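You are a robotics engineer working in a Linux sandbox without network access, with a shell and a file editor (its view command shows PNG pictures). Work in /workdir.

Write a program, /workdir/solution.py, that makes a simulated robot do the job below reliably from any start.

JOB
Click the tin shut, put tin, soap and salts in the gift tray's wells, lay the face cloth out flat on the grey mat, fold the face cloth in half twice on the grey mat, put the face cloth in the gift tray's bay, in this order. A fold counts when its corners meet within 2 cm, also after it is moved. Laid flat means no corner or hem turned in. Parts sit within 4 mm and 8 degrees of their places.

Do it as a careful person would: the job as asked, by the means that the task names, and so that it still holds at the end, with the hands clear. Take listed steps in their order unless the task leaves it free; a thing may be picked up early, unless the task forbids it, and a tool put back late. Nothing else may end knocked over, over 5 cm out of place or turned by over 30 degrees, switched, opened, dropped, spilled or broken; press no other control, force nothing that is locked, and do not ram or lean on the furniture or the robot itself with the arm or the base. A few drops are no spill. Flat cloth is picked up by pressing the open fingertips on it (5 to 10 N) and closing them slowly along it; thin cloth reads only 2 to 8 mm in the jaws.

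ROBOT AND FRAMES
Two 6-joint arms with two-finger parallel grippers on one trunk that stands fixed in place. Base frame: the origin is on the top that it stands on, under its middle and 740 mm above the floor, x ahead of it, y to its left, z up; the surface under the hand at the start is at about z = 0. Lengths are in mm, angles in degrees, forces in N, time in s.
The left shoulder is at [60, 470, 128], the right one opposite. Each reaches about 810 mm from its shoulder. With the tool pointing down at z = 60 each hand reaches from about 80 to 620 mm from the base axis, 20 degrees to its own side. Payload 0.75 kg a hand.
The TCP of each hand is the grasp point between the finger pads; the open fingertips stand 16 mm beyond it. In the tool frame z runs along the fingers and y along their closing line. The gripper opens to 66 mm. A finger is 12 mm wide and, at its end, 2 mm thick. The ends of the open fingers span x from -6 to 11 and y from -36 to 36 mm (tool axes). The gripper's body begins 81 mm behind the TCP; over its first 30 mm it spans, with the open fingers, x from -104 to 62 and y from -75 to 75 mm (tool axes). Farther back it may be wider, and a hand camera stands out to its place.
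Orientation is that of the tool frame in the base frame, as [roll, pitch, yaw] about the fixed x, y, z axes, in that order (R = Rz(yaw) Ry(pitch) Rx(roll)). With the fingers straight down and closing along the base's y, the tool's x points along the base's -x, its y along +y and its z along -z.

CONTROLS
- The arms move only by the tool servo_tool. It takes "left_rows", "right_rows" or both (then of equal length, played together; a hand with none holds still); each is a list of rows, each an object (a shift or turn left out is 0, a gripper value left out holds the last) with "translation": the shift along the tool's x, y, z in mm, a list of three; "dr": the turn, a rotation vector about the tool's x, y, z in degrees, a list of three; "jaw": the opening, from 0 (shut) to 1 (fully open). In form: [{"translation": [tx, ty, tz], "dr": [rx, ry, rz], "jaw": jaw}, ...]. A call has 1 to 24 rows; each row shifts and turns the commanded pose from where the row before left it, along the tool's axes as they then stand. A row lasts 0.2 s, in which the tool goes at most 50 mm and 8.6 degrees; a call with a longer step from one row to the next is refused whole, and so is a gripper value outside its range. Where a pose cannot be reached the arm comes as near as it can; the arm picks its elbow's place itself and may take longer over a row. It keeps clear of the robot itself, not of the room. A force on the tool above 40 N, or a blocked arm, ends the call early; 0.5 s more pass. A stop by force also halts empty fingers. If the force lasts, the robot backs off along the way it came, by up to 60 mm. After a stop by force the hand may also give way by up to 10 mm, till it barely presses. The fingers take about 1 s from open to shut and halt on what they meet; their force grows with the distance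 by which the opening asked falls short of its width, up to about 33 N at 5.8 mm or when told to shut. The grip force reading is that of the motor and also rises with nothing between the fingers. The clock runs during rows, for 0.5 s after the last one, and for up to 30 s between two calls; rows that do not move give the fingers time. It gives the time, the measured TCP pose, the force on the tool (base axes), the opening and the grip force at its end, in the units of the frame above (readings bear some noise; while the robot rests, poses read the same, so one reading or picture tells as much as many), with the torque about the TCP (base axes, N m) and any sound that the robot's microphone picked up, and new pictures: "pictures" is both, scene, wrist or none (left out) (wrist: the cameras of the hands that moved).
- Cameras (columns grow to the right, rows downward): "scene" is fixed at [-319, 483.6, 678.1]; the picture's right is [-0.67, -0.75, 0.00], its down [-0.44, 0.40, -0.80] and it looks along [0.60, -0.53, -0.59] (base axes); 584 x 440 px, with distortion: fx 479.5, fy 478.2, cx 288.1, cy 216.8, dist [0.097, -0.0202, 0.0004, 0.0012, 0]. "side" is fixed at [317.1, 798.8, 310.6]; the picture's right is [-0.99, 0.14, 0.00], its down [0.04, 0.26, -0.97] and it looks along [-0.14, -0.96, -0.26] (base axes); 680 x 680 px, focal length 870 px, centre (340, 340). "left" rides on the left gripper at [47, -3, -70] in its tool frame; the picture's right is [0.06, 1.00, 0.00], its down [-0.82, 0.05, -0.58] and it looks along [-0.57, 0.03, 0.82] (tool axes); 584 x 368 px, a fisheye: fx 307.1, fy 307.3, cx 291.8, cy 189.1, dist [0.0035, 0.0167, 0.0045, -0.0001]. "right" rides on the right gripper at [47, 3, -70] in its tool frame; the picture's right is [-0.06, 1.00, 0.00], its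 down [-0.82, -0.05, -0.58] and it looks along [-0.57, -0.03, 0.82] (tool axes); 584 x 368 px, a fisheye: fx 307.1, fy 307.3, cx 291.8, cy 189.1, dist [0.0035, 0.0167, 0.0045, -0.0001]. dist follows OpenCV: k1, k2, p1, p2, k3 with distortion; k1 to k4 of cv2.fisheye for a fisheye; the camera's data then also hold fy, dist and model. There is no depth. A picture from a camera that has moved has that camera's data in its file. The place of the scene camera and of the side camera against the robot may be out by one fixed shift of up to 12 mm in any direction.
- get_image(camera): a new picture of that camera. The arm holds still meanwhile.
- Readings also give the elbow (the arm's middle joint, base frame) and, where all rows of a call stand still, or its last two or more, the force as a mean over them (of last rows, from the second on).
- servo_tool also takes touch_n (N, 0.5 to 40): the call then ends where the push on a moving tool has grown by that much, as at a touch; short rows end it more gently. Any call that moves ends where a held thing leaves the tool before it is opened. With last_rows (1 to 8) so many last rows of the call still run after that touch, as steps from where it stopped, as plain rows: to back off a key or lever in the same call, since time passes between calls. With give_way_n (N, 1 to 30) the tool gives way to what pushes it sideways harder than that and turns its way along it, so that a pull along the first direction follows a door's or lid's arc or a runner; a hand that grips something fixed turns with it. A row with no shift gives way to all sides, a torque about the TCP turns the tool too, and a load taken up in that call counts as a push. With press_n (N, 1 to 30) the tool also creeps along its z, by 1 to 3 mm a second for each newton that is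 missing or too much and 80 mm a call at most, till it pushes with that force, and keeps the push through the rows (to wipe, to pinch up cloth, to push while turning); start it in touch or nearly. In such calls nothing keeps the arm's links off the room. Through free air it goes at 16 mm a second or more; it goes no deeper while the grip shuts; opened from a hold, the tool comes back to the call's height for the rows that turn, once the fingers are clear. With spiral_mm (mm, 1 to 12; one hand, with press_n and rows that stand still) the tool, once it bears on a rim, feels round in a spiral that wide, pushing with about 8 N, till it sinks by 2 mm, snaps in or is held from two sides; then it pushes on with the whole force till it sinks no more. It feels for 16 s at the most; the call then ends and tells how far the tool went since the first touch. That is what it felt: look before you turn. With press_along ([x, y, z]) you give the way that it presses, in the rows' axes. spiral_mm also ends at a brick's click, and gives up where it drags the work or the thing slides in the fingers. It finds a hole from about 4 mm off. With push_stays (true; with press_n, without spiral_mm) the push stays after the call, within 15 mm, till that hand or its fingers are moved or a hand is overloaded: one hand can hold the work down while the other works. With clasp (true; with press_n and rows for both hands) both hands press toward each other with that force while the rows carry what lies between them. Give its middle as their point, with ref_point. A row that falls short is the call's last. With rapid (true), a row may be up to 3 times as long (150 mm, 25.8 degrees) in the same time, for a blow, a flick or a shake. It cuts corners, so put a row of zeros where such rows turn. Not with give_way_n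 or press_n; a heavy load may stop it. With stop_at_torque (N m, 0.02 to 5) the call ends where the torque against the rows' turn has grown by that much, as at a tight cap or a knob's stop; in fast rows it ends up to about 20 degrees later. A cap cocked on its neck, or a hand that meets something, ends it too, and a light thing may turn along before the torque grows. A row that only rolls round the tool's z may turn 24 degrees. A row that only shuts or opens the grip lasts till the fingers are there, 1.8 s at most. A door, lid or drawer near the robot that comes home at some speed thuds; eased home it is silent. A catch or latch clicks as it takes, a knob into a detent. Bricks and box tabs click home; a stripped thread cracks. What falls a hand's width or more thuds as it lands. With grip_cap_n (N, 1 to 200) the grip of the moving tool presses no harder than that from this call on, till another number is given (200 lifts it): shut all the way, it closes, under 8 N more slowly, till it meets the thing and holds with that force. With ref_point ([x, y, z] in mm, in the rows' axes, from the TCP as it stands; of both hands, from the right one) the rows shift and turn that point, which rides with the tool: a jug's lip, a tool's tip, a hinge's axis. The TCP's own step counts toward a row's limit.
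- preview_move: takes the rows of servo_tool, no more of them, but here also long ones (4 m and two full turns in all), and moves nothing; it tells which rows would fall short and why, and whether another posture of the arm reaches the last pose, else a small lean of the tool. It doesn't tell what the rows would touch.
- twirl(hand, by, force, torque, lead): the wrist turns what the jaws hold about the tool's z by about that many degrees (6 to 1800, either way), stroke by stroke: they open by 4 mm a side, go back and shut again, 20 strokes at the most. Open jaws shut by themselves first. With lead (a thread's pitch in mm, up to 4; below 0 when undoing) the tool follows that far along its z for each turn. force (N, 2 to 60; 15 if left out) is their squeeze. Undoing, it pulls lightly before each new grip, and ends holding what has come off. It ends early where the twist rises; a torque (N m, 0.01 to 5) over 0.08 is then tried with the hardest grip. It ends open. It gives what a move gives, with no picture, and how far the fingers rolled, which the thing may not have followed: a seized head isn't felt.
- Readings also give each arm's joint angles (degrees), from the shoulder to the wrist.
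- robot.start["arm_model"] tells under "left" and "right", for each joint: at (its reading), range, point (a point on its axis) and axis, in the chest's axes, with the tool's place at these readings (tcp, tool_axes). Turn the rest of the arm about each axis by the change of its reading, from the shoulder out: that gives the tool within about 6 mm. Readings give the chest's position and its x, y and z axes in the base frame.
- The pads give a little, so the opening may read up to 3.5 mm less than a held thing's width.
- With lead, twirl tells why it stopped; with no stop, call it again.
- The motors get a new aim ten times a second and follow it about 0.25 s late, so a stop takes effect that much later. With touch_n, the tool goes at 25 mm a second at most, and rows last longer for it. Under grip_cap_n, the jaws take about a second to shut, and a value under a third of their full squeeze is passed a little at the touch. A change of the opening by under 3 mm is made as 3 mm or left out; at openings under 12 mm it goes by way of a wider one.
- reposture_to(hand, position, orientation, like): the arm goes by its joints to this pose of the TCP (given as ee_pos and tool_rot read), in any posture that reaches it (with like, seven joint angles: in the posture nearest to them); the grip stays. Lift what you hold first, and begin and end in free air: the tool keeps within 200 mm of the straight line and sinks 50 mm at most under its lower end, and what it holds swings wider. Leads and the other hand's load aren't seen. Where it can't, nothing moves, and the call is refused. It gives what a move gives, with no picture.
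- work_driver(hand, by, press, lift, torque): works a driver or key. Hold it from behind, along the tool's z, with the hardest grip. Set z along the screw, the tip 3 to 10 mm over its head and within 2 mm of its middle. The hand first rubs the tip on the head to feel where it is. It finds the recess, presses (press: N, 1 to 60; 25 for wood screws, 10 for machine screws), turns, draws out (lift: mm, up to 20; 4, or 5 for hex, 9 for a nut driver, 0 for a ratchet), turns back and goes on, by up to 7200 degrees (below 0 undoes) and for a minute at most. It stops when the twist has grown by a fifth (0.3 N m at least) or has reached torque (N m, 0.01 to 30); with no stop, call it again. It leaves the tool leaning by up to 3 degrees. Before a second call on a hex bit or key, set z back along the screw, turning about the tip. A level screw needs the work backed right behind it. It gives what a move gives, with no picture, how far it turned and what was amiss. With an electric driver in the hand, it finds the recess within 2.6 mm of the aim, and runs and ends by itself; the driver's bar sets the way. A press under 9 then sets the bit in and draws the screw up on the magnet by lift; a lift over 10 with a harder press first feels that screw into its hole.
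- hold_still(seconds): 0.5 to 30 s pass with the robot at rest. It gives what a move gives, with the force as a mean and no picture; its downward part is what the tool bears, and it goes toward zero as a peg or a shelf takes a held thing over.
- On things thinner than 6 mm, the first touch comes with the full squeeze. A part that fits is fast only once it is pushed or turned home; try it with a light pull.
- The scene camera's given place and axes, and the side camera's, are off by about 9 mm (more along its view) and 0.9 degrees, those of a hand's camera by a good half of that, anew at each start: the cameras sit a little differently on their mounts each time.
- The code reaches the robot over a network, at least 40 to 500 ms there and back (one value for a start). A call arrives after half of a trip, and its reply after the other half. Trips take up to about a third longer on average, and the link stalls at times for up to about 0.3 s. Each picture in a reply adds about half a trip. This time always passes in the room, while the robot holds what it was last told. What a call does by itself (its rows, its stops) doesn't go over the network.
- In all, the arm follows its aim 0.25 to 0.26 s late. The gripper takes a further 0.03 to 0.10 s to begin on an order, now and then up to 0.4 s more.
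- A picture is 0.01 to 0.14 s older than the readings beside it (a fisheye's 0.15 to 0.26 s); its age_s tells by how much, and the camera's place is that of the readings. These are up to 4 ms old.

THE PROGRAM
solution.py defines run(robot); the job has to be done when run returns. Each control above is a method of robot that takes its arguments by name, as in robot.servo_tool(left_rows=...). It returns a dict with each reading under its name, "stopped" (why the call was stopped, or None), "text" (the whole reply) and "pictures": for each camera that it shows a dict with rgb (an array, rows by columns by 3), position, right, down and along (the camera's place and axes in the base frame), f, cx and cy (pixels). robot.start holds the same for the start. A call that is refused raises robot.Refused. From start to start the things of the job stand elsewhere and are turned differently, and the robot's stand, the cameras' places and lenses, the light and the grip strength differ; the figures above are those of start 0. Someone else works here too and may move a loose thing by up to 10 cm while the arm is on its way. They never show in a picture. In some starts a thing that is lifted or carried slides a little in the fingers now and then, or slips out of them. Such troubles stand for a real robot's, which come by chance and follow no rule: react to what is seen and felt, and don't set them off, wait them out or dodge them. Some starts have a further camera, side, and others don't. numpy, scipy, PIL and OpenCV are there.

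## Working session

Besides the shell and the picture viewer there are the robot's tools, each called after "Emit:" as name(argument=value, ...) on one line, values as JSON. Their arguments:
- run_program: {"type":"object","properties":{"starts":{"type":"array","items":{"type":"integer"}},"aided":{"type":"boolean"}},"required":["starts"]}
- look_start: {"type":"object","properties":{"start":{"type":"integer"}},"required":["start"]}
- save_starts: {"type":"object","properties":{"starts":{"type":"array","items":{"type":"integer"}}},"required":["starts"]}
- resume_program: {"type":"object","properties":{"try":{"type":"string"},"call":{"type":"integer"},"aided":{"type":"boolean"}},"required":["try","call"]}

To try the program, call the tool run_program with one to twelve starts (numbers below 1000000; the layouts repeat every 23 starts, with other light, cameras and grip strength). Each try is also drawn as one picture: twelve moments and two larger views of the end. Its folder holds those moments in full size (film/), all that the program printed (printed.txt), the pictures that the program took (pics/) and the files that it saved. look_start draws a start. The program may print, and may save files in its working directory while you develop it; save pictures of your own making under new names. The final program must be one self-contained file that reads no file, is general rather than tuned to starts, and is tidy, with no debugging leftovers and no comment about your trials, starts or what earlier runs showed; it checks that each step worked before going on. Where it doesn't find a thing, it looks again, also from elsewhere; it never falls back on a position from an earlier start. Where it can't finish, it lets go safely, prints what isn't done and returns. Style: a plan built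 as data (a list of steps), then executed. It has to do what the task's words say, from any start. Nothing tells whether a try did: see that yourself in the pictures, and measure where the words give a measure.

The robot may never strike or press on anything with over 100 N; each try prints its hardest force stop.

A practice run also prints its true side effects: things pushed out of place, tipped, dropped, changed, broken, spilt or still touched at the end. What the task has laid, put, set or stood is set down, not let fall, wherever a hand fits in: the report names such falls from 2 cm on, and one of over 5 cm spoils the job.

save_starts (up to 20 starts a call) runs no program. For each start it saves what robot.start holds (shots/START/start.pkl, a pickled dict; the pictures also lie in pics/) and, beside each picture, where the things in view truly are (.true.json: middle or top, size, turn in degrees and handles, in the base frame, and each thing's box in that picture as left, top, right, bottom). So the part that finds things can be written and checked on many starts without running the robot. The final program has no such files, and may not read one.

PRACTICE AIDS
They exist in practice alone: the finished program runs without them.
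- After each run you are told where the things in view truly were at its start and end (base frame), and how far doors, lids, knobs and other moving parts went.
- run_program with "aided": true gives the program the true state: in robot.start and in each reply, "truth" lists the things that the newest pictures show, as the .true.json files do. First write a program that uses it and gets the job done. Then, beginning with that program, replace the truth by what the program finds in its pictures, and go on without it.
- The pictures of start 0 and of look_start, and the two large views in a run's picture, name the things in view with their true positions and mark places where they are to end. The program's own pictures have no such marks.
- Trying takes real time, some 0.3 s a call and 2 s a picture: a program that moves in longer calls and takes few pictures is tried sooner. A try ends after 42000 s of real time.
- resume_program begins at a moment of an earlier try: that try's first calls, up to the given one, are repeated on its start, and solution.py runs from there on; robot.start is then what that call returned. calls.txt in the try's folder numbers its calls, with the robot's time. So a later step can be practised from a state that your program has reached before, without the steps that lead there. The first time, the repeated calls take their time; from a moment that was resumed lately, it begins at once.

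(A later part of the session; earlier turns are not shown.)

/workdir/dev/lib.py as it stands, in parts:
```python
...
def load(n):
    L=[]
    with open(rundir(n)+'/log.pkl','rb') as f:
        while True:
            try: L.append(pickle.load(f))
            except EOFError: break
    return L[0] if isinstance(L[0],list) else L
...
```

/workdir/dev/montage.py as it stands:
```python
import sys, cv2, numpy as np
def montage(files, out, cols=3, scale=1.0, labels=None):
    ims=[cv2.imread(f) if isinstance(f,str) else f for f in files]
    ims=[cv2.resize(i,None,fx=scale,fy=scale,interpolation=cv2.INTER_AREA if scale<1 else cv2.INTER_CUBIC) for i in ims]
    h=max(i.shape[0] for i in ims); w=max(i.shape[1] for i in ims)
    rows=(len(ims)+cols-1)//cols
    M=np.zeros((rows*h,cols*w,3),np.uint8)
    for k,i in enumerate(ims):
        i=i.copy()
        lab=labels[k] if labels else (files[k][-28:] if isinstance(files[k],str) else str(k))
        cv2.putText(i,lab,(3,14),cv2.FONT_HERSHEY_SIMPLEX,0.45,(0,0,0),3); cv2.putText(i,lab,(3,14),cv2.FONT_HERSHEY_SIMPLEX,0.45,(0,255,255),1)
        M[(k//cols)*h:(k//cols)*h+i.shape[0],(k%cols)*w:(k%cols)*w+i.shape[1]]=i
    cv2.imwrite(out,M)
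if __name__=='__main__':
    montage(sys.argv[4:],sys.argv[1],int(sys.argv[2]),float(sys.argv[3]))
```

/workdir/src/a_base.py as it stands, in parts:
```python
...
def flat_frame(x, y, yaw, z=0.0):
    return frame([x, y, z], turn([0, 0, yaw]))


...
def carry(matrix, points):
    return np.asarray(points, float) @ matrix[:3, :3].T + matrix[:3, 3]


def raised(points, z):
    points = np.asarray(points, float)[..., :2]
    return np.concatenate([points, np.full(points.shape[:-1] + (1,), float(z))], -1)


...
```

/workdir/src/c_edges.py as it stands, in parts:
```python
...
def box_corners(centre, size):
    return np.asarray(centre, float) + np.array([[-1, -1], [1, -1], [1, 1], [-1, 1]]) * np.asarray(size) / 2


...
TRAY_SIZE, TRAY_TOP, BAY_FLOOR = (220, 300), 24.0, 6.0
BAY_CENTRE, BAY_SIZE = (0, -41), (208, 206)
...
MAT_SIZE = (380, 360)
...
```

```bash
cd /workdir && cat src/c_edges.py src/d_world.py
```

```text
# ---------------------------------------------------------------- known shapes in pictures

def line_edge(start, end, spacing):
    """Points along a line, each with the normal to its right: rows of x, y, nx, ny."""
    start, end = np.asarray(start, float), np.asarray(end, float)
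    count = max(2, round(norm(end - start) / spacing))
    points = start + (end - start) * ((np.arange(count) + 0.5) / count)[:, None]
    return np.c_[points, np.tile(-across(unit(end - start)), (count, 1))]


def box_corners(centre, size):
    return np.asarray(centre, float) + np.array([[-1, -1], [1, -1], [1, 1], [-1, 1]]) * np.asarray(size) / 2


def box_edge(centre, size, spacing):
    corners = box_corners(centre, size)
    return np.vstack([line_edge(a, b, spacing)[1:-1] for a, b in zip(corners, np.roll(corners, -1, 0))])


def ring_edge(centre, radius, spacing):
    angles = np.linspace(0, 2 * np.pi, round(2 * np.pi * radius / spacing), endpoint=False)
    normals = np.c_[np.cos(angles), np.sin(angles)]
    return np.c_[np.asarray(centre) + radius * normals, normals]


def brightness(rgb):
    return 100 * np.log(rgb[..., :2].astype(np.float32).mean(2) + 15)


def warmth(rgb):
    rgb = rgb.astype(np.float32)
    return 300 * (rgb[..., 0] - rgb[..., 2]) / (rgb.sum(2) + 20)


def robot_mask(rgb):
    """The robot's dark parts in a picture."""
    smooth = cv2.GaussianBlur(rgb, (0, 0), 1.2).astype(np.float32)
    top = smooth.max(2)
    dark = (top < 0.4 * np.percentile(top, 90)) & (smooth[..., 0] - smooth[..., 2] < 6 + 0.22 * top)
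    return cv2.morphologyEx(dark.astype(np.uint8), cv2.MORPH_OPEN, np.ones((7, 7), np.uint8)) > 0


def clear_mask(rgb, margin=4):
    """Where a picture shows the scene, clear of the robot and of the picture's border."""
    clear = np.pad(~robot_mask(rgb), 1)
    return ndimage.binary_erosion(clear, np.ones((3, 3)), margin)[1:-1, 1:-1]


def cloth_mask(rgb):
    """The pink of the face cloth, told from wood by its blue being near its green."""
    red, green, blue = np.moveaxis(cv2.GaussianBlur(rgb.astype(np.float32), (0, 0), 0.8), -1, 0)
    return (red > 1.22 * green + 4) & (green - blue < 0.42 * (red - green)) & (red > 1.15 * blue) & (red > 45)


def box_mask(camera, place, size, height, margin):
    """The pixels that a box standing at `place` covers."""
    corners = box_corners((0, 0), np.asarray(size) + 2 * margin)
    rim = np.vstack([line_edge(a, b, 10) for a, b in zip(corners, np.roll(corners, -1, 0))])
    mask = np.zeros(camera.rgb.shape[:2], np.uint8)
    for z in (0, height):
        cv2.fillPoly(mask, [np.round(camera.pixels(carry(place, raised(rim, z)))).astype(np.int32)], 1)
    return mask > 0


def sample(image, pixels, order=1):
    return ndimage.map_coordinates(image, [pixels[..., 1], pixels[..., 0]], order=order)


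def feel_edges(signal, clear, pixels, normals, reach):
    """For each pixel the steepest rise of the signal along its normal: the place and a weight."""
    steps = np.arange(-reach - 1, reach + 1.01, 0.5)
    line = pixels[:, None] + steps[None, :, None] * normals[:, None]
    values = np.mean([sample(signal, line + side * across(normals)[:, None]) for side in (-1.5, 0, 1.5)], 0)
    rise = (values[:, 2:] - values[:, :-2]) * sample(clear.astype(np.uint8), line, 0)[:, 1:-1]
    best, index = rise[:, 1:-1].argmax(1) + 1, np.arange(len(pixels))
    before, peak, after = (rise[index, best + k] for k in (-1, 0, 1))
    good = (peak >= np.maximum(before, after)) & (peak > 1.2) & (before * after > 0)
    offset = steps[best + 1] + 0.25 * np.clip((before - after) / (before - 2 * peak + after - 1e-9), -1, 1)
    return pixels + offset[:, None] * normals, good * np.clip(peak / 6, 0, 1)


def picture_normals(project, points, normals, tangents):
    """Pixels of edge points and the edges' normals in the picture."""
    pixels = project(points)
    sideways = across(unit(project(points + 0.3 * tangents) - pixels))
    return pixels, sideways * np.sign(((project(points + 0.3 * normals) - pixels) * sideways).sum(1))[:, None]


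class Fit:
    """A shape's frame in camera axes, with how sure it is and how much of the shape agreed."""

    def __init__(self, local, information, agreed, share):
        self.local, self.information, self.agreed, self.share = local, information, agreed, share


class Edges:
    """Points on a thing's edges in its own frame; a picture's signal rises along their normals."""

    def __init__(self, points, normals, tangents, signal):
        self.points, self.normals, self.tangents, self.signal = points, normals, tangents, signal

    def fit(self, camera, place, reach=12, clear=None):
        """Refine the thing's frame `place` against the picture, in all six degrees of freedom."""
        signal = cv2.GaussianBlur(self.signal(camera.rgb), (0, 0), 0.7)
        clear = clear_mask(camera.rgb) if clear is None else clear
        first, step = inverse(camera.place) @ place, np.zeros(6)
        slack = np.array([15, 15, 15, 3, 3, 3]) * reach / 12

        def project(points, step):
            return camera.project(carry(nudge(step) @ first, points))

        for span in [span for span in (24, 12, 12, 8, 5, 3, 2, 2) if span <= reach]:
            pixels, normals = picture_normals(lambda p: project(p, step), self.points, self.normals, self.tangents)
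            found, weights = feel_edges(signal, clear, pixels, normals, span)
            solved = least_squares(
                lambda s: np.r_[weights * ((project(self.points, s) - found) * normals).sum(1), s / slack],
                step, loss="cauchy", f_scale=span / 5, max_nfev=15)
            step = solved.x
        misses = np.abs(((project(self.points, step) - found) * normals).sum(1))
        agreed = int(((weights > 0.25) & (misses < 0.7)).sum())
        in_view = sample(clear.astype(np.uint8), pixels, 0).sum()
        return Fit(nudge(step) @ first, solved.jac[:-6].T @ solved.jac[:-6], agreed, agreed / max(in_view, 1))


def finger_edges(gap):
    """The outlines of both fingers' ends, in the tool frame."""
    points, normals, tangents = [], [], []
    for side in (-1, 1):
        for start, end, normal, shares in (
                ((-1.75, 0, 15.2), (-8.6, 0, -25), (-1, 0, 0), np.linspace(0.12, 1, 12)),
                ((-1.75, 0, 15.2), (8.6, 0, 15.2), (0, 0, 1), np.linspace(0.2, 0.8, 7)),
                ((8.8, -0.5, 15.2), (18.9, 10.4, -25), (1, 0, 0), np.linspace(0.12, 1, 12))):
            start, end = ((np.array(point) + [0, gap / 2, 0]) * [1, side, 1] for point in (start, end))
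            points += list(start + (end - start) * shares[:, None])
            normals += [normal] * len(shares)
            tangents += [unit(end - start)] * len(shares)
    return Edges(np.array(points), np.array(normals, float), np.array(tangents),
                 lambda rgb: rgb.max(2).astype(np.float32))


class Outline(Edges):
    """The edges of a flat thing that lies on the table, at height z."""

    def __init__(self, edges, z, signal, period):
        super().__init__(raised(edges, z), raised(edges[:, 2:], 0), raised(across(edges[:, 2:]), 0), signal)
        self.edges, self.z, self.period = edges, z, period

    def search(self, camera, clear, count=3):
        """The likeliest frames of the thing on the table, from a plan view of the picture."""
        plan = PlanView((250, 0), (900, 1200), 3.0)
        clear = plan.draw(camera, clear.astype(np.float32), self.z) > 0.99
        signal = plan.draw(camera, cv2.GaussianBlur(self.signal(camera.rgb), (0, 0), 0.9), self.z)
        slope = np.stack([cv2.Sobel(signal, cv2.CV_32F, *order) / 8 for order in ((1, 0), (0, 1))], -1)
        slope *= (ndimage.binary_erosion(clear) / np.maximum(norm(slope), 8))[..., None]
        rises = [cv2.GaussianBlur(cv2.dilate(np.maximum(slope @ heading(30 * k).astype(np.float32), 0) ** 3,
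                                             np.ones((3, 3))), (0, 0), 1.0) for k in range(12)]
        rises = np.pad([rise - cv2.GaussianBlur(rise, (0, 0), 8) for rise in rises], ((0, 0), (90, 90), (90, 90)))
        rows, columns = clear.shape
        found = []
        for yaw in np.arange(0, self.period, 3.0):
            spin = turn([0, 0, yaw])[:2, :2]
            cells = np.round(self.edges[::2, :2] @ spin.T / plan.cell).astype(int) + 90
            normals = self.edges[::2, 2:] @ spin.T
            bins = np.round(np.degrees(np.arctan2(normals[:, 1], normals[:, 0])) / 30).astype(int) % 12
            score = sum(rises[k, y:y + rows:2, x:x + columns:2] for k, (x, y) in zip(bins, cells))
            row, column = np.unravel_index(score.argmax(), score.shape)
            found.append((score.max(), *plan.point((2 * column, 2 * row)), yaw))
        chosen = []
        for _, x, y, yaw in sorted(found, reverse=True):
            if all(abs(wrap(yaw - other[2], self.period)) > 12 for other in chosen):
                chosen.append((x, y, yaw))
        return [flat_frame(*best) for best in chosen[:count]]

    def find(self, camera, clear):
        """The best fit anywhere in the picture."""
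        return max((self.fit(camera, place, 12, clear) for place in self.search(camera, clear)),
                   key=lambda fit: fit.agreed)

    def trusts(self, fit, part=0.3):
        """Whether the edges in view agree, and are at least that part of the whole outline."""
        return fit.share > 0.62 and fit.agreed > part * len(self.edges)


class PlanView:
    """A grid on the table: columns run along the base's x, rows along its y."""

    def __init__(self, centre, size, cell):
        self.cell = cell
        self.corner = np.asarray(centre[:2], float) - np.asarray(size) / 2
        columns, rows = (np.arange(round(length / cell)) for length in size)
        self.grid = self.point(np.stack(np.meshgrid(columns, rows), -1))

    def point(self, cells):
        return self.corner + np.asarray(cells, float) * self.cell

    def cells(self, points):
        return (np.asarray(points, float)[..., :2] - self.corner) / self.cell

    def draw(self, camera, image, z):
        pixels = camera.pixels(raised(self.grid, z)).astype(np.float32)
        return cv2.remap(image, pixels[..., 0], pixels[..., 1], cv2.INTER_LINEAR)


TRAY_SIZE, TRAY_TOP, BAY_FLOOR = (220, 300), 24.0, 6.0
BAY_CENTRE, BAY_SIZE = (0, -41), (208, 206)
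TIN_WELL, SOAP_WELL, SALTS_WELL = (-67, 106), (7, 106), (76, 106)
MAT_SIZE = (380, 360)

TRAY = Outline(np.vstack([box_edge(BAY_CENTRE, BAY_SIZE, 5), box_edge((0, 0), TRAY_SIZE, 8) * [1, 1, -1, -1],
                          ring_edge(TIN_WELL, 26, 4), box_edge(SOAP_WELL, (43, 63), 4),
                          ring_edge(SALTS_WELL, 13.2, 4)]), TRAY_TOP, brightness, 360)
MAT = Outline(box_edge((0, 0), MAT_SIZE, 6), 0.0, warmth, 180)


# ---------------------------------------------------------------- looking and calibrating

HAND_POINTS = np.array([[x, y, z] for x, y, z in (
    (3, -36, 12), (3, 36, 12), (3, -50, -45), (3, 50, -45), (25, -75, -85), (25, 75, -85), (-25, -75, -85),
    (-25, 75, -85), (62, 0, -85), (-104, -25, -95), (-104, 25, -95), (-104, 0, -140), (0, 0, -140), (0, 0, -200))])


def room_for_hand(pose, bases):
    """How far a hand at this pose stays from the mast and the arms' bases."""
    points = carry(tool_frame(pose), HAND_POINTS)
    mast = norm(points[:, :2] + np.outer(np.maximum(points[:, 2] - 80, 0), [0.3, 0]))
    room = (mast - np.where(points[:, 2] < 95, 50, 25)).min()
    for base in bases:
        room = min(room, (norm(points[:, :2] - base) - np.where(points[:, 2] < 25, 112, 65)).min())
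    return room


class Sighting:
    """A shape seen by a hand's camera, with the arm's readings at that moment."""

    def __init__(self, arm, thing, fit, play):
        self.arm, self.thing, self.local = arm, thing, fit.local
        self.joints, self.read = arm.joints, arm.read
        spread = 0.36 * np.linalg.inv(fit.information + np.diag([1e-3] * 3 + [1e-2] * 3))
        spread += np.diag(np.repeat(play, 3) ** 2)
        self.whiten = np.linalg.cholesky(np.linalg.inv(spread)).T


class World:
    """Where tray and mat are, and the arms' calibration against them."""

    def __init__(self, rig):
        self.rig = rig
        self.arms = (rig.left, rig.right)
        self.places = {}
        self.sightings = []

    @property
    def tray(self):
        return self.places[TRAY]

    @property
    def mat(self):
        return self.places[MAT]

    def can_stand(self, arm, pose, room=15):
        return room_for_hand(pose, [other.base for other in self.arms]) > room and arm.reaches(pose)

    def rest_pose(self, arm):
        """Out of the other arm's way, high over the table."""
        point = arm.base + [210, -0.1 * arm.base[1]]
        return stance(point, 220, arm.outward(point))

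    def park(self, arm, **options):
        rest = self.rest_pose(arm)
        if norm(arm.goal[:3] - rest[:3]) > 5:
            self.travel(arm, rest, **options)

    def travel(self, arm, pose, height=110, speed=220, **options):
        """Go to a pose by way of a safe height."""
        path = [pose]
        if norm(pose[:2] - arm.goal[:2]) > 30:
            if pose[2] < height:
                path.insert(0, shifted(pose, up=height - pose[2]))
            if arm.goal[2] < height:
                path.insert(0, shifted(arm.goal, up=height - arm.goal[2]))
        return self.rig.go(arm, *path, speed=speed, **options)

    def vantage(self, arm, target, distance, twist=0.0, tilt=-15.0):
        """A pose near the wished one whose camera has `target` in the clear part of its view."""
        wishes = sorted(((abs(more) / 30 + abs(lean) / 8 + (1 - near) * 14, more, lean, near)
                         for more in range(-150, 151, 30) for lean in (-16, -8, 0, 8, 16, 32, 48)
                         for near in (1.0, 0.9, 0.8)))
        for _, more, lean, near in wishes:
            yaw = arm.outward(target) + twist + more
            pose = stance((0, 0), 0, yaw, heading(yaw) * (tilt + lean))
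            tool = tool_frame(pose)
            sight = tool[:3, :3] @ np.array([-0.5, 0, 0.866])
            pose[:3] += raised(target, 0) - sight * distance * near - carry(tool, arm.mount[:3, 3])
            if pose[2] > 100 and abs(tilt + lean) < 40 and self.can_stand(arm, pose, 40):
                return pose
        return None

    def camera(self, arm):
        """The arm's newest picture, placed by the calibration."""
        camera = Camera(self.rig.reply["pictures"][arm.side])
        camera.place = arm.true_tool() @ arm.mount
        return camera

    def look(self, arm, target, distance, twist=0.0, tilt=-15.0):
        """A picture of the target by that arm's camera, or None if it cannot get there."""
        pose = self.vantage(arm, target, distance, twist, tilt)
        if pose is None:
            return None
        other = self.arms[arm is self.arms[0]]
        if norm(other.goal[:2] - pose[:2]) < 330:
            self.park(other)
        self.travel(arm, pose, rest=2, jaw=FULL_GAP, pictures="wrist")
        return self.camera(arm)

    def clear_for(self, thing, camera):
        """The pixels in which nothing known hides the thing's edges."""
        clear = clear_mask(camera.rgb) & ~ndimage.binary_dilation(cloth_mask(camera.rgb), iterations=4)
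        if thing is MAT and TRAY in self.places:
            clear &= ~box_mask(camera, self.tray, TRAY_SIZE, TRAY_TOP, 15)
        return clear

    def level(self, place):
        return flat_frame(place[0, 3], place[1, 3], bearing(place[:, 0]))

    def discover(self, arm, thing, spots, part):
        """Search the table for a thing, from one spot after another."""
        for spot, twist in spots:
            for _ in range(2):
                camera = self.look(arm, spot, 430, twist, -28)
                if camera is None:
                    break
                fit = thing.find(camera, self.clear_for(thing, camera))
                if thing.trusts(fit, part):
                    self.places[thing] = self.level(camera.place @ fit.local)
                    self.note(arm, thing, fit)
                    return True
                if not thing.trusts(fit, 0.2):
                    break
                spot = (camera.place @ fit.local)[:2, 3]
        return False

    def note(self, arm, thing, fit):
        self.sightings.append(Sighting(arm, thing, fit, (0.1, 0.05) if thing is None else (0.7, 0.15)))
        self.adjust()

    def sight(self, arm, thing, camera):
        """Add the picture's view of a thing that is already known to the calibration."""
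        clear = self.clear_for(thing, camera)
        fit = max((thing.fit(camera, self.places[thing], reach, clear) for reach in (8, 24)),
                  key=lambda fit: fit.agreed)
        if thing.trusts(fit, 0.25) and norm((camera.place @ fit.local - self.places[thing])[:3, 3]) < 45:
            self.note(arm, thing, fit)
            return True
        return False

    def sight_fingers(self, arm, camera):
        """Tie the camera to the fingertips that it sees."""
        fit = finger_edges(arm.gap).fit(camera, camera.place @ inverse(arm.mount), 8, np.ones(camera.rgb.shape[:2]))
        if fit.share > 0.8:
            self.note(arm, None, fit)

    def adjust(self):
        """Fit joint offsets, camera mounts and the things' places to all sightings."""
        things = list(self.places)
        priors = np.tile([1.0, 0.7, 0.7, 2.5, 2.5, 2.5, 5, 5, 5, 0.5, 0.5, 0.5], 2)

        def unpack(values):
            arms = {arm: (part[:6], arm.given_mount @ nudge(part[6:]))
                    for arm, part in zip(self.arms, values[:24].reshape(2, 12))}
            places = {thing: self.places[thing] @ flat_frame(*part)
                      for thing, part in zip(things, values[24:].reshape(-1, 3))}
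            return arms, places

        def misses(values):
            arms, places = unpack(values)
            rows = [values[:24] / priors]
            for seen in self.sightings:
                offsets, mount = arms[seen.arm]
                expected = inverse(mount)
                if seen.thing is not None:
                    expected = expected @ inverse(seen.arm.correction(seen.joints, offsets) @ seen.read)
                    expected = expected @ places[seen.thing]
                miss = expected @ inverse(seen.local)
                rows.append(seen.whiten @ np.r_[miss[:3, 3], turn_of(miss[:3, :3])])
            return np.concatenate(rows)

        mounts = [inverse(arm.given_mount) @ arm.mount for arm in self.arms]
        values = [np.r_[arm.offsets, mount[:3, 3], turn_of(mount[:3, :3])] for arm, mount in zip(self.arms, mounts)]
        solved = least_squares(misses, np.concatenate(values + [np.zeros(3 * len(things))]),
                               loss="soft_l1", f_scale=2.0, max_nfev=12, ftol=1e-3)
        arms, self.places = unpack(solved.x)
        for arm, (offsets, mount) in arms.items():
            before = arm.pose()
            arm.offsets, arm.mount = offsets, mount
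            arm.goal = arm.goal + arm.pose() - before
        print("   adjust", len(self.sightings), "chi %.2f" % np.abs(solved.fun).mean(), np.abs(solved.fun).max().round(1), solved.x[:24], self.tray[:2, 3])  # DEBUG

    def survey(self):
        """Find tray and mat, and calibrate each arm on several views of them."""
        left, right = self.arms
        self.rig.move({arm: [self.rest_pose(arm)] for arm in self.arms}, speed=220, jaw=FULL_GAP)
        if not self.discover(left, TRAY, [((260, 170), 90), ((260, 20), 150), ((200, 280), -150), ((400, 170), 150),
                                          ((150, 120), 150)], 0.45):
            raise Trouble("the gift tray was not found")
        for distance, twist, tilt in ((350, 150, -25), (260, 60, -5), (240, -30, 0), (330, -130, -15)):
            camera = self.look(left, self.tray[:2, 3], distance, twist, tilt)
            if camera is not None and self.sight(left, TRAY, camera) and tilt >= -5:
                camera.place = left.true_tool() @ left.mount
                self.sight_fingers(left, camera)
        if not self.discover(right, MAT, [((190, -170), -150), ((190, -170), 150), ((300, -250), -150),
                                          ((250, -50), -150), ((250, -350), 150)], 0.5):
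            raise Trouble("the grey mat was not found")
        between = (self.tray[:2, 3] + self.mat[:2, 3]) / 2
        for arm, target, distance, twist, tilt in (
                (right, self.mat[:2, 3], 370, -60, -20), (right, between, 350, 0, 10),
                (right, self.mat[:2, 3], 400, 60, -20), (right, self.mat[:2, 3], 310, 150, -5),
                (left, between, 380, -150, -35), (left, self.mat[:2, 3], 370, 0, 12)):
            camera = self.look(arm, target, distance, twist, tilt)
            for thing in (MAT, TRAY) if camera is not None else ():
                self.sight(arm, thing, camera)
                camera.place = arm.true_tool() @ arm.mount
            if camera is not None and arm is right and tilt >= -5:
                self.sight_fingers(arm, camera)
```

```bash
cd /workdir && cat dev/build.sh dev/logwrap.py dev/lib.py dev/seq.py dev/e4.py; cat shots/0/pics/000_scene.true.json | head -c 3000
```

```text
#!/bin/bash
# usage: build.sh [experiment file]   (with logging wrapper)
cd /workdir; cat src/[a-y]_*.py ${1:-src/z_*.py} dev/logwrap.py > solution.py; python3 -c "import ast;ast.parse(open('solution.py').read())"


import pickle as _pickle, time as _time
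np.set_printoptions(suppress=True, linewidth=200, precision=1)
class _Log:
    def __init__(s, robot):
        s._r = robot; s.start = robot.start; s.Refused = robot.Refused; s.n = 0
        s.f = open('log.pkl', 'wb'); s.t0 = _time.time(); s.note(dict(name='start', kw={}, out=robot.start))
    def note(s, rec):
        _pickle.dump(rec, s.f); s.f.flush()
    def __getattr__(s, name):
        def call(**kw):
            out = getattr(s._r, name)(**kw); s.n += 1
            s.note(dict(name=name, kw=kw, out=out, wall=_time.time() - s.t0))
            if name != 'preview_move' and 'time_s' in out:
                line = '#%d t%.1f w%.0f' % (s.n, out['time_s'], _time.time() - s.t0)
                for h in ('left', 'right'):
                    if h + '_rows' in kw:
                        line += ' %s %s F%s g%.1f/%.0f' % (h[0].upper(), np.array(out[h + '_ee_pos']), np.array(out[h + '_ft_force']).round(0), out[h + '_finger_gap'], out[h + '_grasp_force'])
                extra = [l for l in out['text'].split('\n') if l and not l.startswith(('time_s', 'left_', 'right_', 'chest', 'left joints', 'right joints'))]
                print(line, list(out.get('pictures') or {}) or '', ' | '.join(extra)[:260], flush=True)
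            else:
                print('#%d' % s.n, name, kw.get('camera', ''), flush=True)
            return out
        return call
def truth(reply, name):
    return next((t for t in reply.get('truth', []) if t['name'] == name), None)
_run = run
def run(robot):
    import sys, traceback
    real = sys.stdout; sys.stdout = open('trace.txt', 'w', buffering=1); log = _Log(robot)
    try:
        return _run(log)
    except BaseException:
        traceback.print_exc(file=sys.stdout); raise
    finally:
        sys.stdout.close(); sys.stdout = real
        print('wall %.0f s' % (_time.time() - log.t0), '|', ' / '.join(l.strip() for l in open('trace.txt') if l.startswith('!'))[:1500])
import sys,glob,pickle,json; sys.path.insert(0,'/workdir/dev')
for _f in sorted(glob.glob('/workdir/src/[a-y]_*.py')): exec(compile(open(_f).read(),_f,'exec'))
from montage import montage
np.set_printoptions(suppress=True,linewidth=200,precision=2)
def rundir(n): return glob.glob('/workdir/runs/%03d_*'%n)[0] if isinstance(n,int) else n
def load(n):
    L=[]
    with open(rundir(n)+'/log.pkl','rb') as f:
        while True:
            try: L.append(pickle.load(f))
            except EOFError: break
    return L[0] if isinstance(L[0],list) else L
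def truth(reply,name): return next((t for t in reply.get('truth',[]) if t['name']==name),None)
def bgr(a): return np.ascontiguousarray(a[...,::-1])
exec(open('/workdir/dev/lib.py').read())
# usage: seq.py cols scale spec...   spec = run:start:cam[,cam]:first:last[:crop]  (call numbers as in trace.txt; negative = from the end)
ims=[];labs=[]
for spec in sys.argv[3:]:
    p=spec.split(':'); L=load('/workdir/runs/%03d_start%s'%(int(p[0]),p[1]) if p[1] else int(p[0])); a,b=int(p[3]),int(p[4])
    if a<0: a+=len(L)
    if b<0: b+=len(L)
    for i in range(a,min(b+1,len(L))):
        for c,pic in (L[i]['out'].get('pictures') or {}).items():
            if c in p[2].split(','):
                im=bgr(pic['rgb'])
                if len(p)>5: x0,y0,x1,y1=map(int,p[5].split(',')); im=im[y0:y1,x0:x1]
                elif c=='side': im=cv2.resize(im,None,fx=.65,fy=.65,interpolation=cv2.INTER_AREA)
                ims.append(im); labs.append('s%s #%d %s'%(p[1],i,c))
montage(ims,'/workdir/tmp/m1.png',int(sys.argv[1]),float(sys.argv[2]),labs); print(len(ims))

def cl(rig,cam='side',tag=''):
    cams=[c for c in cam.split(',') if c in rig.robot.start['pictures']] or ['scene']
    for c in cams: o=rig.robot.get_image(camera=c)
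    t=truth(o,'face cloth')
    if t: print('   cloth',tag,t['own_corners'],t['lies_open'],t['top_z'])
def run(robot):
    rig=Rig(robot); W=World(rig); R=rig.right; L=rig.left
    W.survey(); W.park(L)
    tt=truth(robot.start,'grey mat'); off=W.mat[:2,3]-np.array(tt['top'][:2]); print('! mat off',off,bearing(W.mat[:,0]).__round__(1))
    print('CAL',dict(L=(L.offsets.tolist(),L.mount.tolist()),R=(R.offsets.tolist(),R.mount.tolist()),tray=W.tray.tolist(),mat=W.mat.tolist()))
    C=np.array(truth(robot.start,'face cloth')['own_corners']); W.look(R,C[:,:2].mean(0)+off,330,150,-25)
    k={1:0,2:1,3:2,4:3,5:4,6:5,10:6,12:7}
    y0=truth(robot.start,'scrub tin')['yaw']; v={88:0,31:1,-96:2,-86:3,105:4,-172:5,-8:6,-75:7}[int(y0)]
    c=C[2,:2]+off; base=bearing(C[3,:2]-C[2,:2]); inward=base+2
    # (inset, closing direction relative to the bisector, gap, force, rows)
    inset,rel,gap,force,rows=[(35,90,40,7,3),(40,0,40,7,3),(25,90,24,7,3),(35,45,30,7,3),(45,90,60,7,3),(35,90,40,12,1),(35,90,40,4,3),(28,0,24,10,3)][v]
    p=c+heading(inward)*inset
    g=stance(p,10,R.facing(p,inward+rel+90,180))
    W.travel(R,shifted(g,up=30),jaw=gap,pictures='wrist')
    rig.go(R,g,speed=60); rig.go(R,R.goal,press_n=force,rest=3,pictures='wrist'); print(R.pose())
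    rig.play({R:[R.goal]*(rows+1)},jaw=list(np.linspace(gap,0,rows+1)[1:]),press_n=force,pictures='wrist'); print('! v',v,'gap',R.gap,R.grip,R.pose())
    cl(rig)
    rig.go(R,shifted(R.goal,up=60),speed=100,pictures='wrist'); cl(rig); print('! lifted gap',R.gap)
    if R.gap>.5:
        rig.go(R,stance((300,-300),330,R.goal[3],heading(40)*20),speed=140,pictures='wrist',rest=5); cl(rig,'side,scene'); print('! gap',R.gap)
{"time_s": 0.0, "things": [{"name": "scrub tin", "centre": [314.0, 137.0, 23.0], "size": [50.0, 50.0, 34.0], "yaw": 147.0, "tilt": 0, "foot_top_z": [6.0, 40.0], "box": [194, 269, 221, 297]}, {"name": "soap bar", "centre": [282.0, 269.0, 20.0], "size": [40.0, 60.0, 28.0], "yaw": 139.0, "tilt": 0, "foot_top_z": [6.0, 34.0], "box": [137, 315, 176, 340]}, {"name": "bath salt tube", "centre": [228.0, 189.0, 37.0], "size": [25.0, 25.0, 62.0], "yaw": 147.0, "tilt": 0, "foot_top_z": [6.0, 68.0], "box": [201, 299, 218, 332]}, {"name": "tin lid", "centre": [364.0, 220.0, 12.0], "size": [52.0, 52.0, 12.0], "yaw": 147.0, "tilt": 0, "foot_top_z": [6.0, 19.0], "box": [145, 282, 173, 305]}, {"name": "face cloth", "centre": [283.0, -546.0, 22.0], "corners": [[188.0, -594.0, 5.0], [314.0, -646.0, 25.0], [316.0, -409.0, 3.0], [234.0, -437.0, 30.0]], "top_z": 60.0, "own_corners": [[252.0, -615.0, 6.0], [335.0, -558.0, 3.0], [316.0, -409.0, 3.0], [188.0, -594.0, 5.0]], "lies_open": 0.33, "box": [379, 154, 453, 200]}, {"name": "grey mat", "top": [185.0, -160.0, 0.0], "size": [360.0, 380.0], "yaw": 90.0}, {"name": "gift tray's bay", "top": [300.0, 209.0, 6.0], "size": [208.0, 206.0], "yaw": 147.0}, {"name": "gift tray", "centre": [278.0, 174.0, 12.0], "size": [220.0, 300.0, 24.0], "yaw": 147.0, "tilt": 0, "foot_top_z": [0.0, 24.0], "box": [112, 257, 288, 369]}]}
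```

View /workdir/start0/pics/000_scene.png

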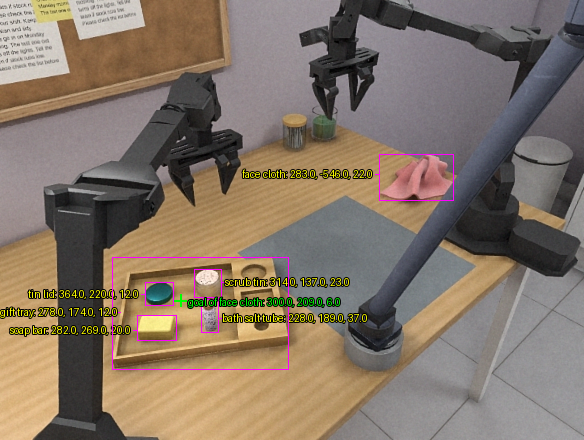

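```bash
cd /workdir && cat > dev/t6.py <<'EOF'
exec(open('/workdir/dev/lib.py').read())
ims=[];labs=[]
for s in range(20):
    T={t['name']:t for t in json.load(open(f'/workdir/shots/{s}/pics/000_scene.true.json'))['things']}
    im=np.full((400,280,3),255,np.uint8)
    P=lambda p:np.round(np.c_[(np.asarray(p)[:,0]+100)/3,(550-np.asarray(p)[:,1])/3]).astype(np.int32)
    m=np.array(T['grey mat']['top'][:2]); cv2.fillPoly(im,[P(box_corners(m,MAT_SIZE))],(170,170,170))
    tr=T['gift tray']; F=flat_frame(*tr['centre'][:2],tr['yaw'])
    cv2.fillPoly(im,[P(carry(F,raised(box_corners((0,0),TRAY_SIZE),0)))],(80,160,220))
    cv2.polylines(im,[P(carry(F,raised(box_corners(BAY_CENTRE,BAY_SIZE),0)))],True,(0,0,0))
    for c,r in (((0,0),48),((60,470),105),((60,-470),105)): cv2.circle(im,tuple(P([c])[0]),r//3,(60,60,60),-1)
    cv2.circle(im,tuple(P([(60,470)])[0]),600//3,(255,0,0),1); cv2.circle(im,tuple(P([(60,470)])[0]),700//3,(255,160,0),1)
    if 'face cloth' in T:
        C=np.array(T['face cloth']['own_corners'])
        for k,c in enumerate(C): cv2.putText(im,str(k),tuple(P([c])[0]+[-4,4]),0,.45,(0,0,255),1)
    cv2.polylines(im,[P(box_corners(m+[190-5-130,-180+5+130],(260,260)))],True,(200,0,200))
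    ims.append(im); labs.append(f's{s} {m}')
montage(ims,'/workdir/tmp/m1.png',7,.8,labs)
EOF
python3 dev/t6.py
```

```text
Traceback (most recent call last):
  File "/workdir/dev/t6.py", line 8, in <module>
    tr=T['gift tray']; F=flat_frame(*tr['centre'][:2],tr['yaw'])
       ~^^^^^^^^^^^^^
KeyError: 'gift tray'
```

View /workdir/tmp/m1.png

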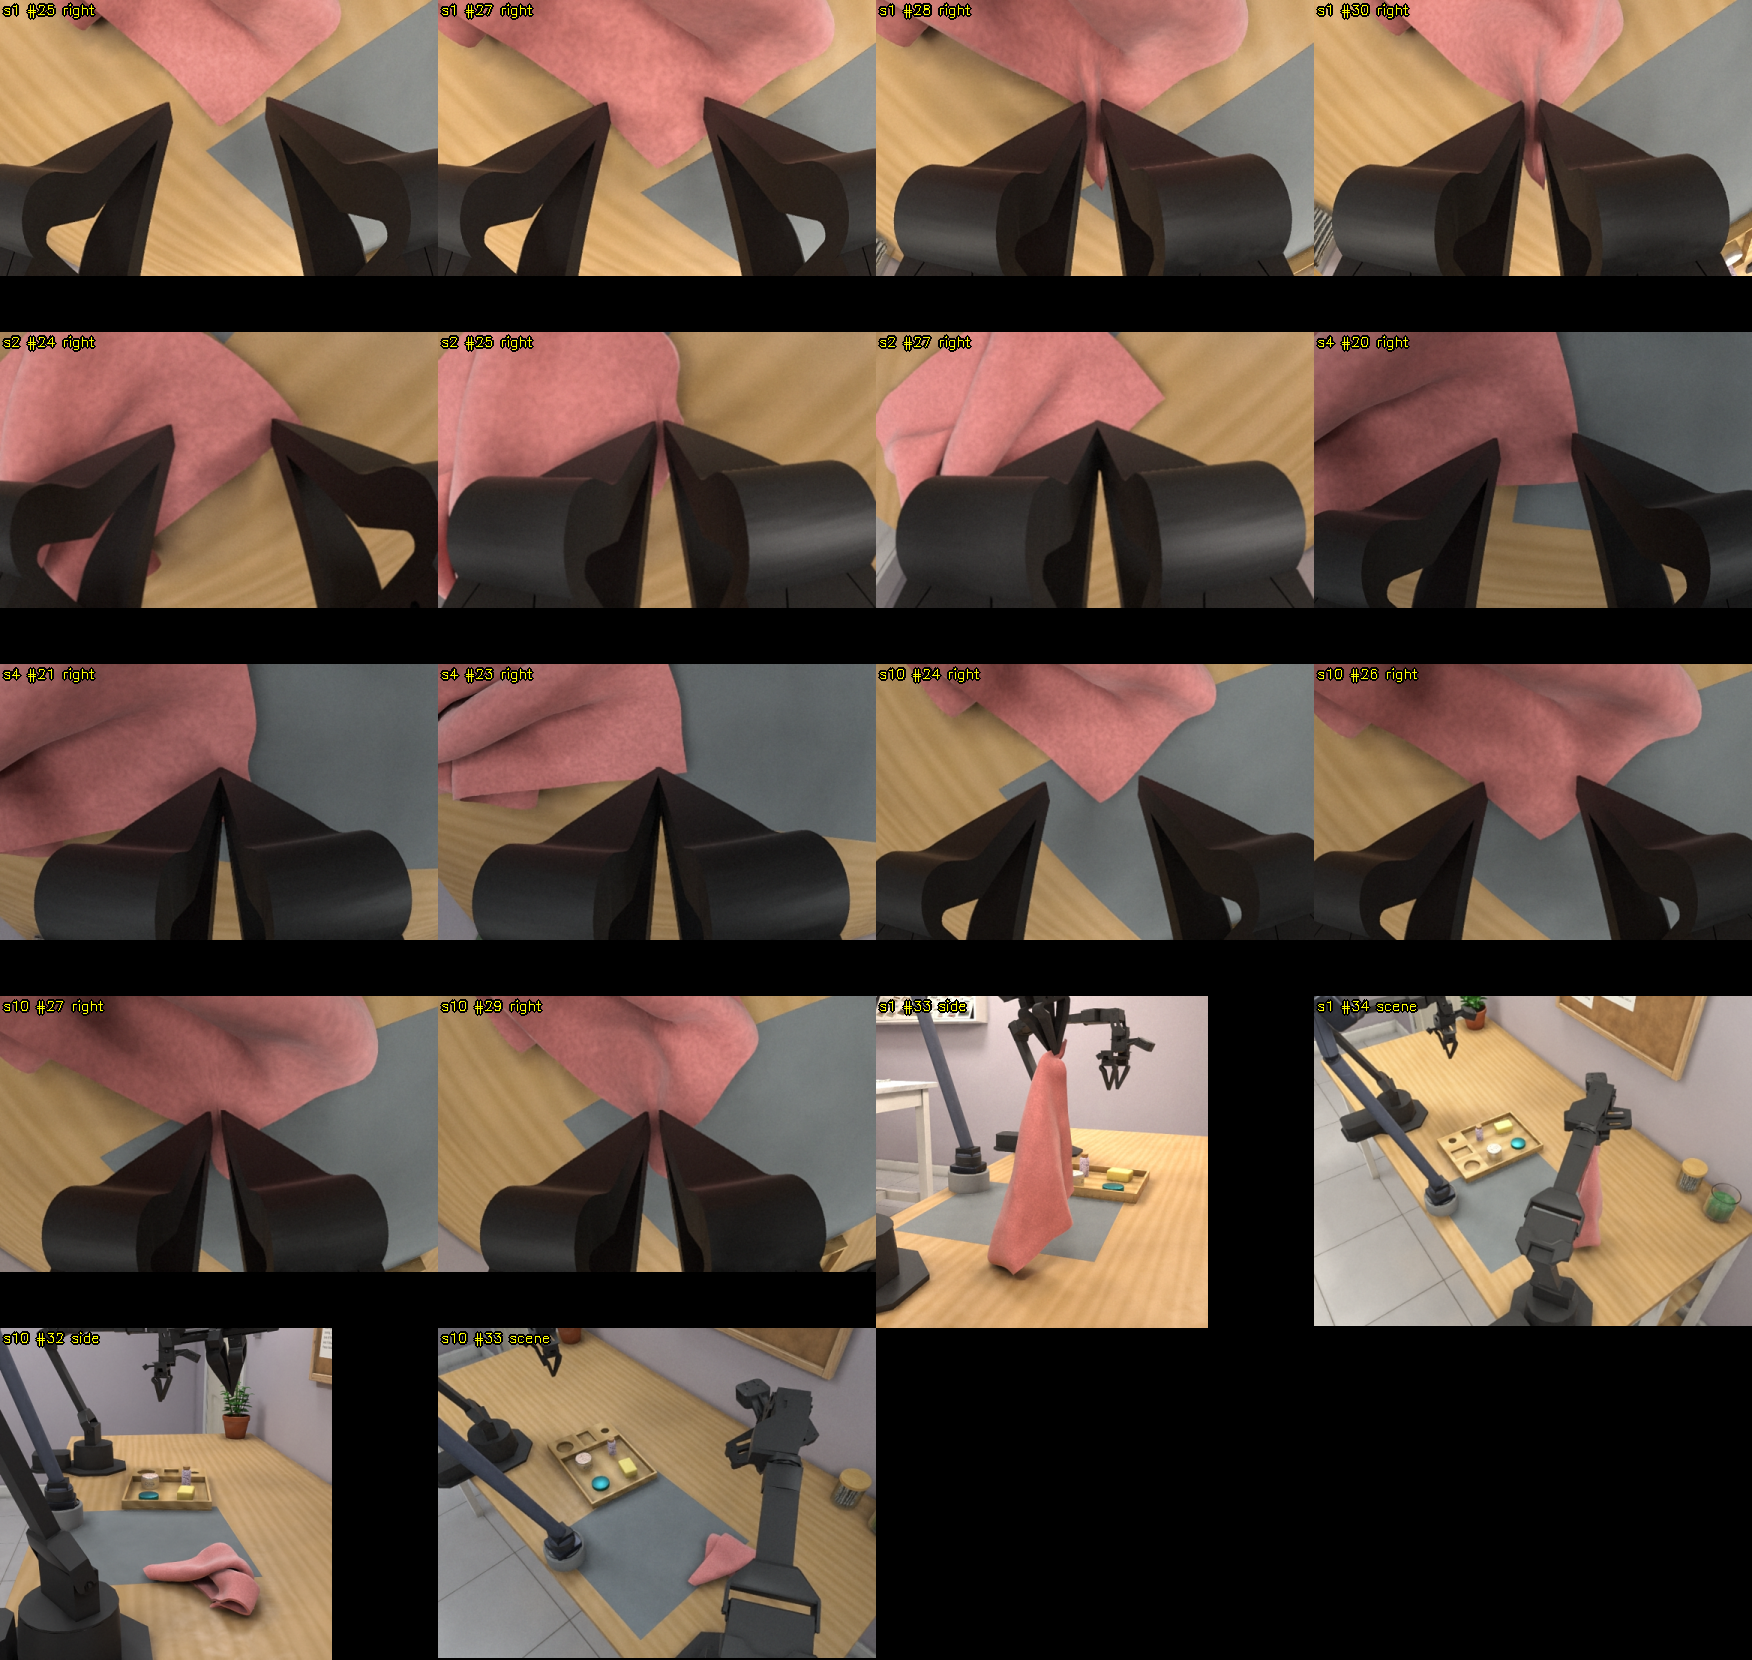

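```bash
cd /workdir && sed -i "s|    T={t\['name'\]:t for t in json.load(open(f'/workdir/shots/{s}/pics/000_scene.true.json'))\['things'\]}|    T={t['name']:t for f in glob.glob(f'/workdir/shots/{s}/pics/*.true.json') for t in json.load(open(f))['things']}\n    if 'gift tray' not in T or 'grey mat' not in T: print(s,list(T)); continue|" dev/t6.py && python3 dev/t6.py
```

```text
8 ['scrub tin', 'soap bar', 'bath salt tube', 'tin lid', 'face cloth', 'grey mat', "gift tray's bay"]
```

View /workdir/tmp/m1.png

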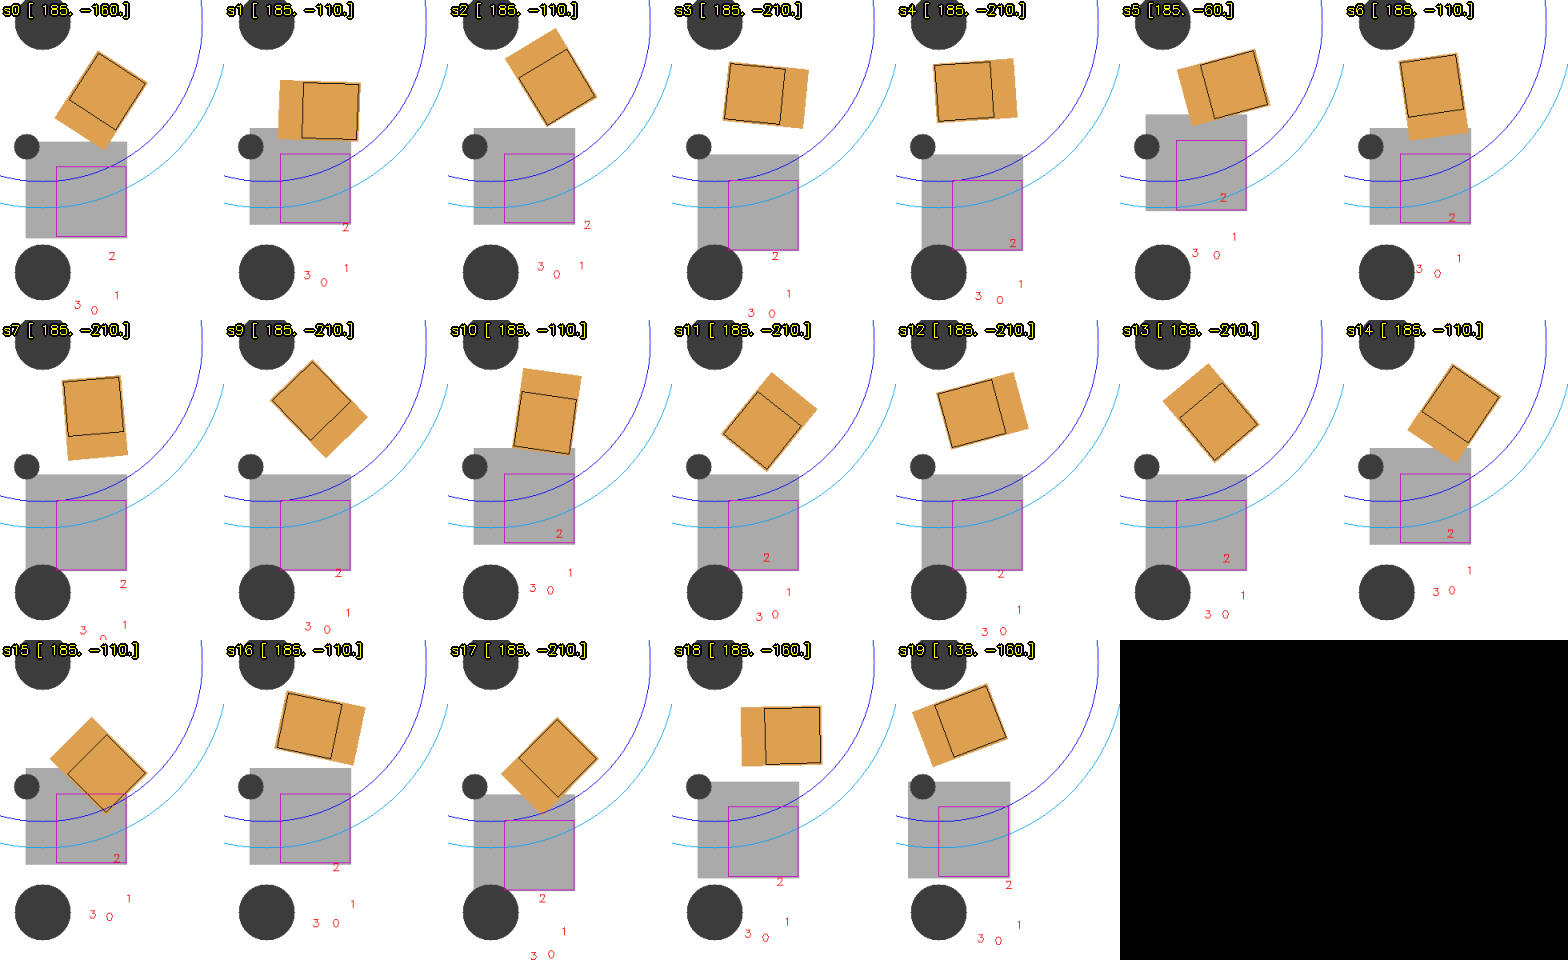

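```bash
cd /workdir && grep -h "cloth" runs/005_start1/trace.txt runs/005_start5/trace.txt runs/005_start6/trace.txt| cut -c1-200; tail -n 16 runs/005_start1/trace.txt | cut -c1-220; python3 - <<'EOF'
exec(open('/workdir/dev/lib.py').read())
L=load('/workdir/runs/005_start1')
print(L[27]['out']['text']); print(L[28]['kw']); print(L[28]['out'].keys())
EOF
```

```text
   cloth  [[272.0, -509.0, 7.0], [355.0, -454.0, 3.0], [347.0, -302.0, 22.0], [208.0, -480.0, 5.0]] 0.3 59.0
   cloth  [[272.0, -509.0, 7.0], [355.0, -454.0, 3.0], [342.0, -303.0, 70.0], [207.0, -480.0, 5.0]] 0.31 70.0
   cloth  [[265.0, -338.0, 4.0], [316.0, -244.0, 98.0], [317.0, -277.0, 342.0], [305.0, -277.0, 79.0]] 0.13 342.0
   cloth  [[260.0, -407.0, 6.0], [327.0, -338.0, 3.0], [287.0, -196.0, 24.0], [179.0, -399.0, 5.0]] 0.31 58.0
   cloth  [[260.0, -408.0, 6.0], [327.0, -338.0, 3.0], [284.0, -201.0, 73.0], [171.0, -396.0, 5.0]] 0.31 77.0
   cloth  [[279.0, -364.0, 3.0], [274.0, -248.0, 112.0], [319.0, -272.0, 350.0], [271.0, -276.0, 94.0]] 0.12 351.0
   cloth  [[249.0, -476.0, 6.0], [329.0, -418.0, 3.0], [298.0, -266.0, 24.0], [179.0, -457.0, 4.0]] 0.31 59.0
   cloth  [[249.0, -476.0, 6.0], [329.0, -418.0, 3.0], [292.0, -269.0, 72.0], [178.0, -456.0, 4.0]] 0.31 72.0
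   cloth  [[263.0, -343.0, 5.0], [298.0, -242.0, 92.0], [310.0, -278.0, 346.0], [282.0, -263.0, 86.0]] 0.12 346.0
#26 t106.3 w268 R [ 332.6 -321.7   30.4] F[1. 1. 4.] g40.0/0  
#27 t107.8 w275 R [ 333.7 -321.4   20. ] F[0. 0. 7.] g40.0/0 ['right'] 
[ 326.7 -327.9    3.9   53.4    0.4    0.7]
#28 t110.7 w310 R [ 333.2 -320.    19.3] F[-4. -2.  9.] g4.4/29 ['right'] 
! v 0 gap 4.4 28.9 [ 326.2 -326.5    3.2   53.5    0.4    0.7]
#29 get_image side
   cloth  [[272.0, -509.0, 7.0], [355.0, -454.0, 3.0], [347.0, -302.0, 22.0], [208.0, -480.0, 5.0]] 0.3 59.0
#30 t112.4 w335 R [ 328.  -322.6   68.5] F[ 1.  0. -5.] g4.2/29 ['right'] 
#31 get_image side
   cloth  [[272.0, -509.0, 7.0], [355.0, -454.0, 3.0], [342.0, -303.0, 70.0], [207.0, -480.0, 5.0]] 0.31 70.0
! lifted gap 4.2
#32 t116.4 w384 R [ 303.6 -297.1  338.3] F[ 0. -1. -5.] g4.2/29 ['right'] 
#33 get_image side
#34 get_image scene
   cloth  [[265.0, -338.0, 4.0], [316.0, -244.0, 98.0], [317.0, -277.0, 342.0], [305.0, -277.0, 79.0]] 0.13 342.0
! gap 4.2
time_s: 107.8
left_ee_pos: [272.7, 419.5, 235.2]
left_tool_rot: [-176.8, 2.0, 167.7]
left_ft_force: [-1.9, -0.5, -1.0]
left_mean force: [-1.48, -0.2, -1.43]
left_ft_torque: [-0.06, -0.1, -0.01]
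left_finger_gap: 66.0
left_grasp_force: 0.1
left_joint angles: [10.4, -27.9, 0.0, 115.3, 3.2, 90.7, -1.9]
left_elbow: [-25.8, 485.9, 420.9]
right_ee_pos: [333.7, -321.4, 20.0]
right_tool_rot: [-179.2, 2.8, -126.0]
right_ft_force: [0.2, 0.3, 7.1]
right_mean force: [0.39, -0.01, 4.06]
right_ft_torque: [-0.15, 0.2, 0.09]
right_finger_gap: 40.0
right_grasp_force: 0.2
right_joint angles: [28.2, 4.1, 0.0, 128.6, 0.6, 44.4, -26.2]
right_elbow: [131.1, -432.0, 423.0]
right joints allow a turn about the tool's z of: [200.0, -150.0]
chest position: [-0.1, -0.0, 127.8]
chest axes: [[1.0, 0.0, 0.0], [0.0, 1.0, 0.0], [0.0, 0.0, 1.0]]
{'press_n': 7, 'pictures': 'wrist', 'right_rows': [{'translation': [-0.0047459688269384515, -0.009135224840292722, 0.0035812654547591194], 'dr': [0.0020972802409689917, 0.00018007608622741322, 0.0018654902026470673], 'jaw': 0.404040404040404}, {'translation': [0.0, 0.0, 0.0], 'dr': [-8.596872327274797e-15, -1.4053269667278968e-13, 2.7572204773678873e-15], 'jaw': 0.202020202020202}, {'translation': [0.0, 0.0, 0.0], 'dr': [3.1305733911887657e-15, 1.4068177949629696e-13, 1.0396005279779504e-15], 'jaw': 0.0}, {'translation': [0.0, 0.0, 0.0], 'dr': [-1.6566582662780465e-15, 1.8478836526402251e-16, 8.941471641233914e-16], 'jaw': 0.0}]}
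dict_keys(['stopped', 'text', 'time_s', 'left_ee_pos', 'left_tool_rot', 'left_ft_force', 'left_mean force', 'left_ft_torque', 'left_finger_gap', 'left_grasp_force', 'left_joint angles', 'left_elbow', 'right_ee_pos', 'right_tool_rot', 'right_ft_force', 'right_mean force', 'right_ft_torque', 'right_finger_gap', 'right_grasp_force', 'right_joint angles', 'right_elbow', "right joints allow a turn about the tool's z of", 'chest position', 'chest axes', 'truth', 'pictures'])
```

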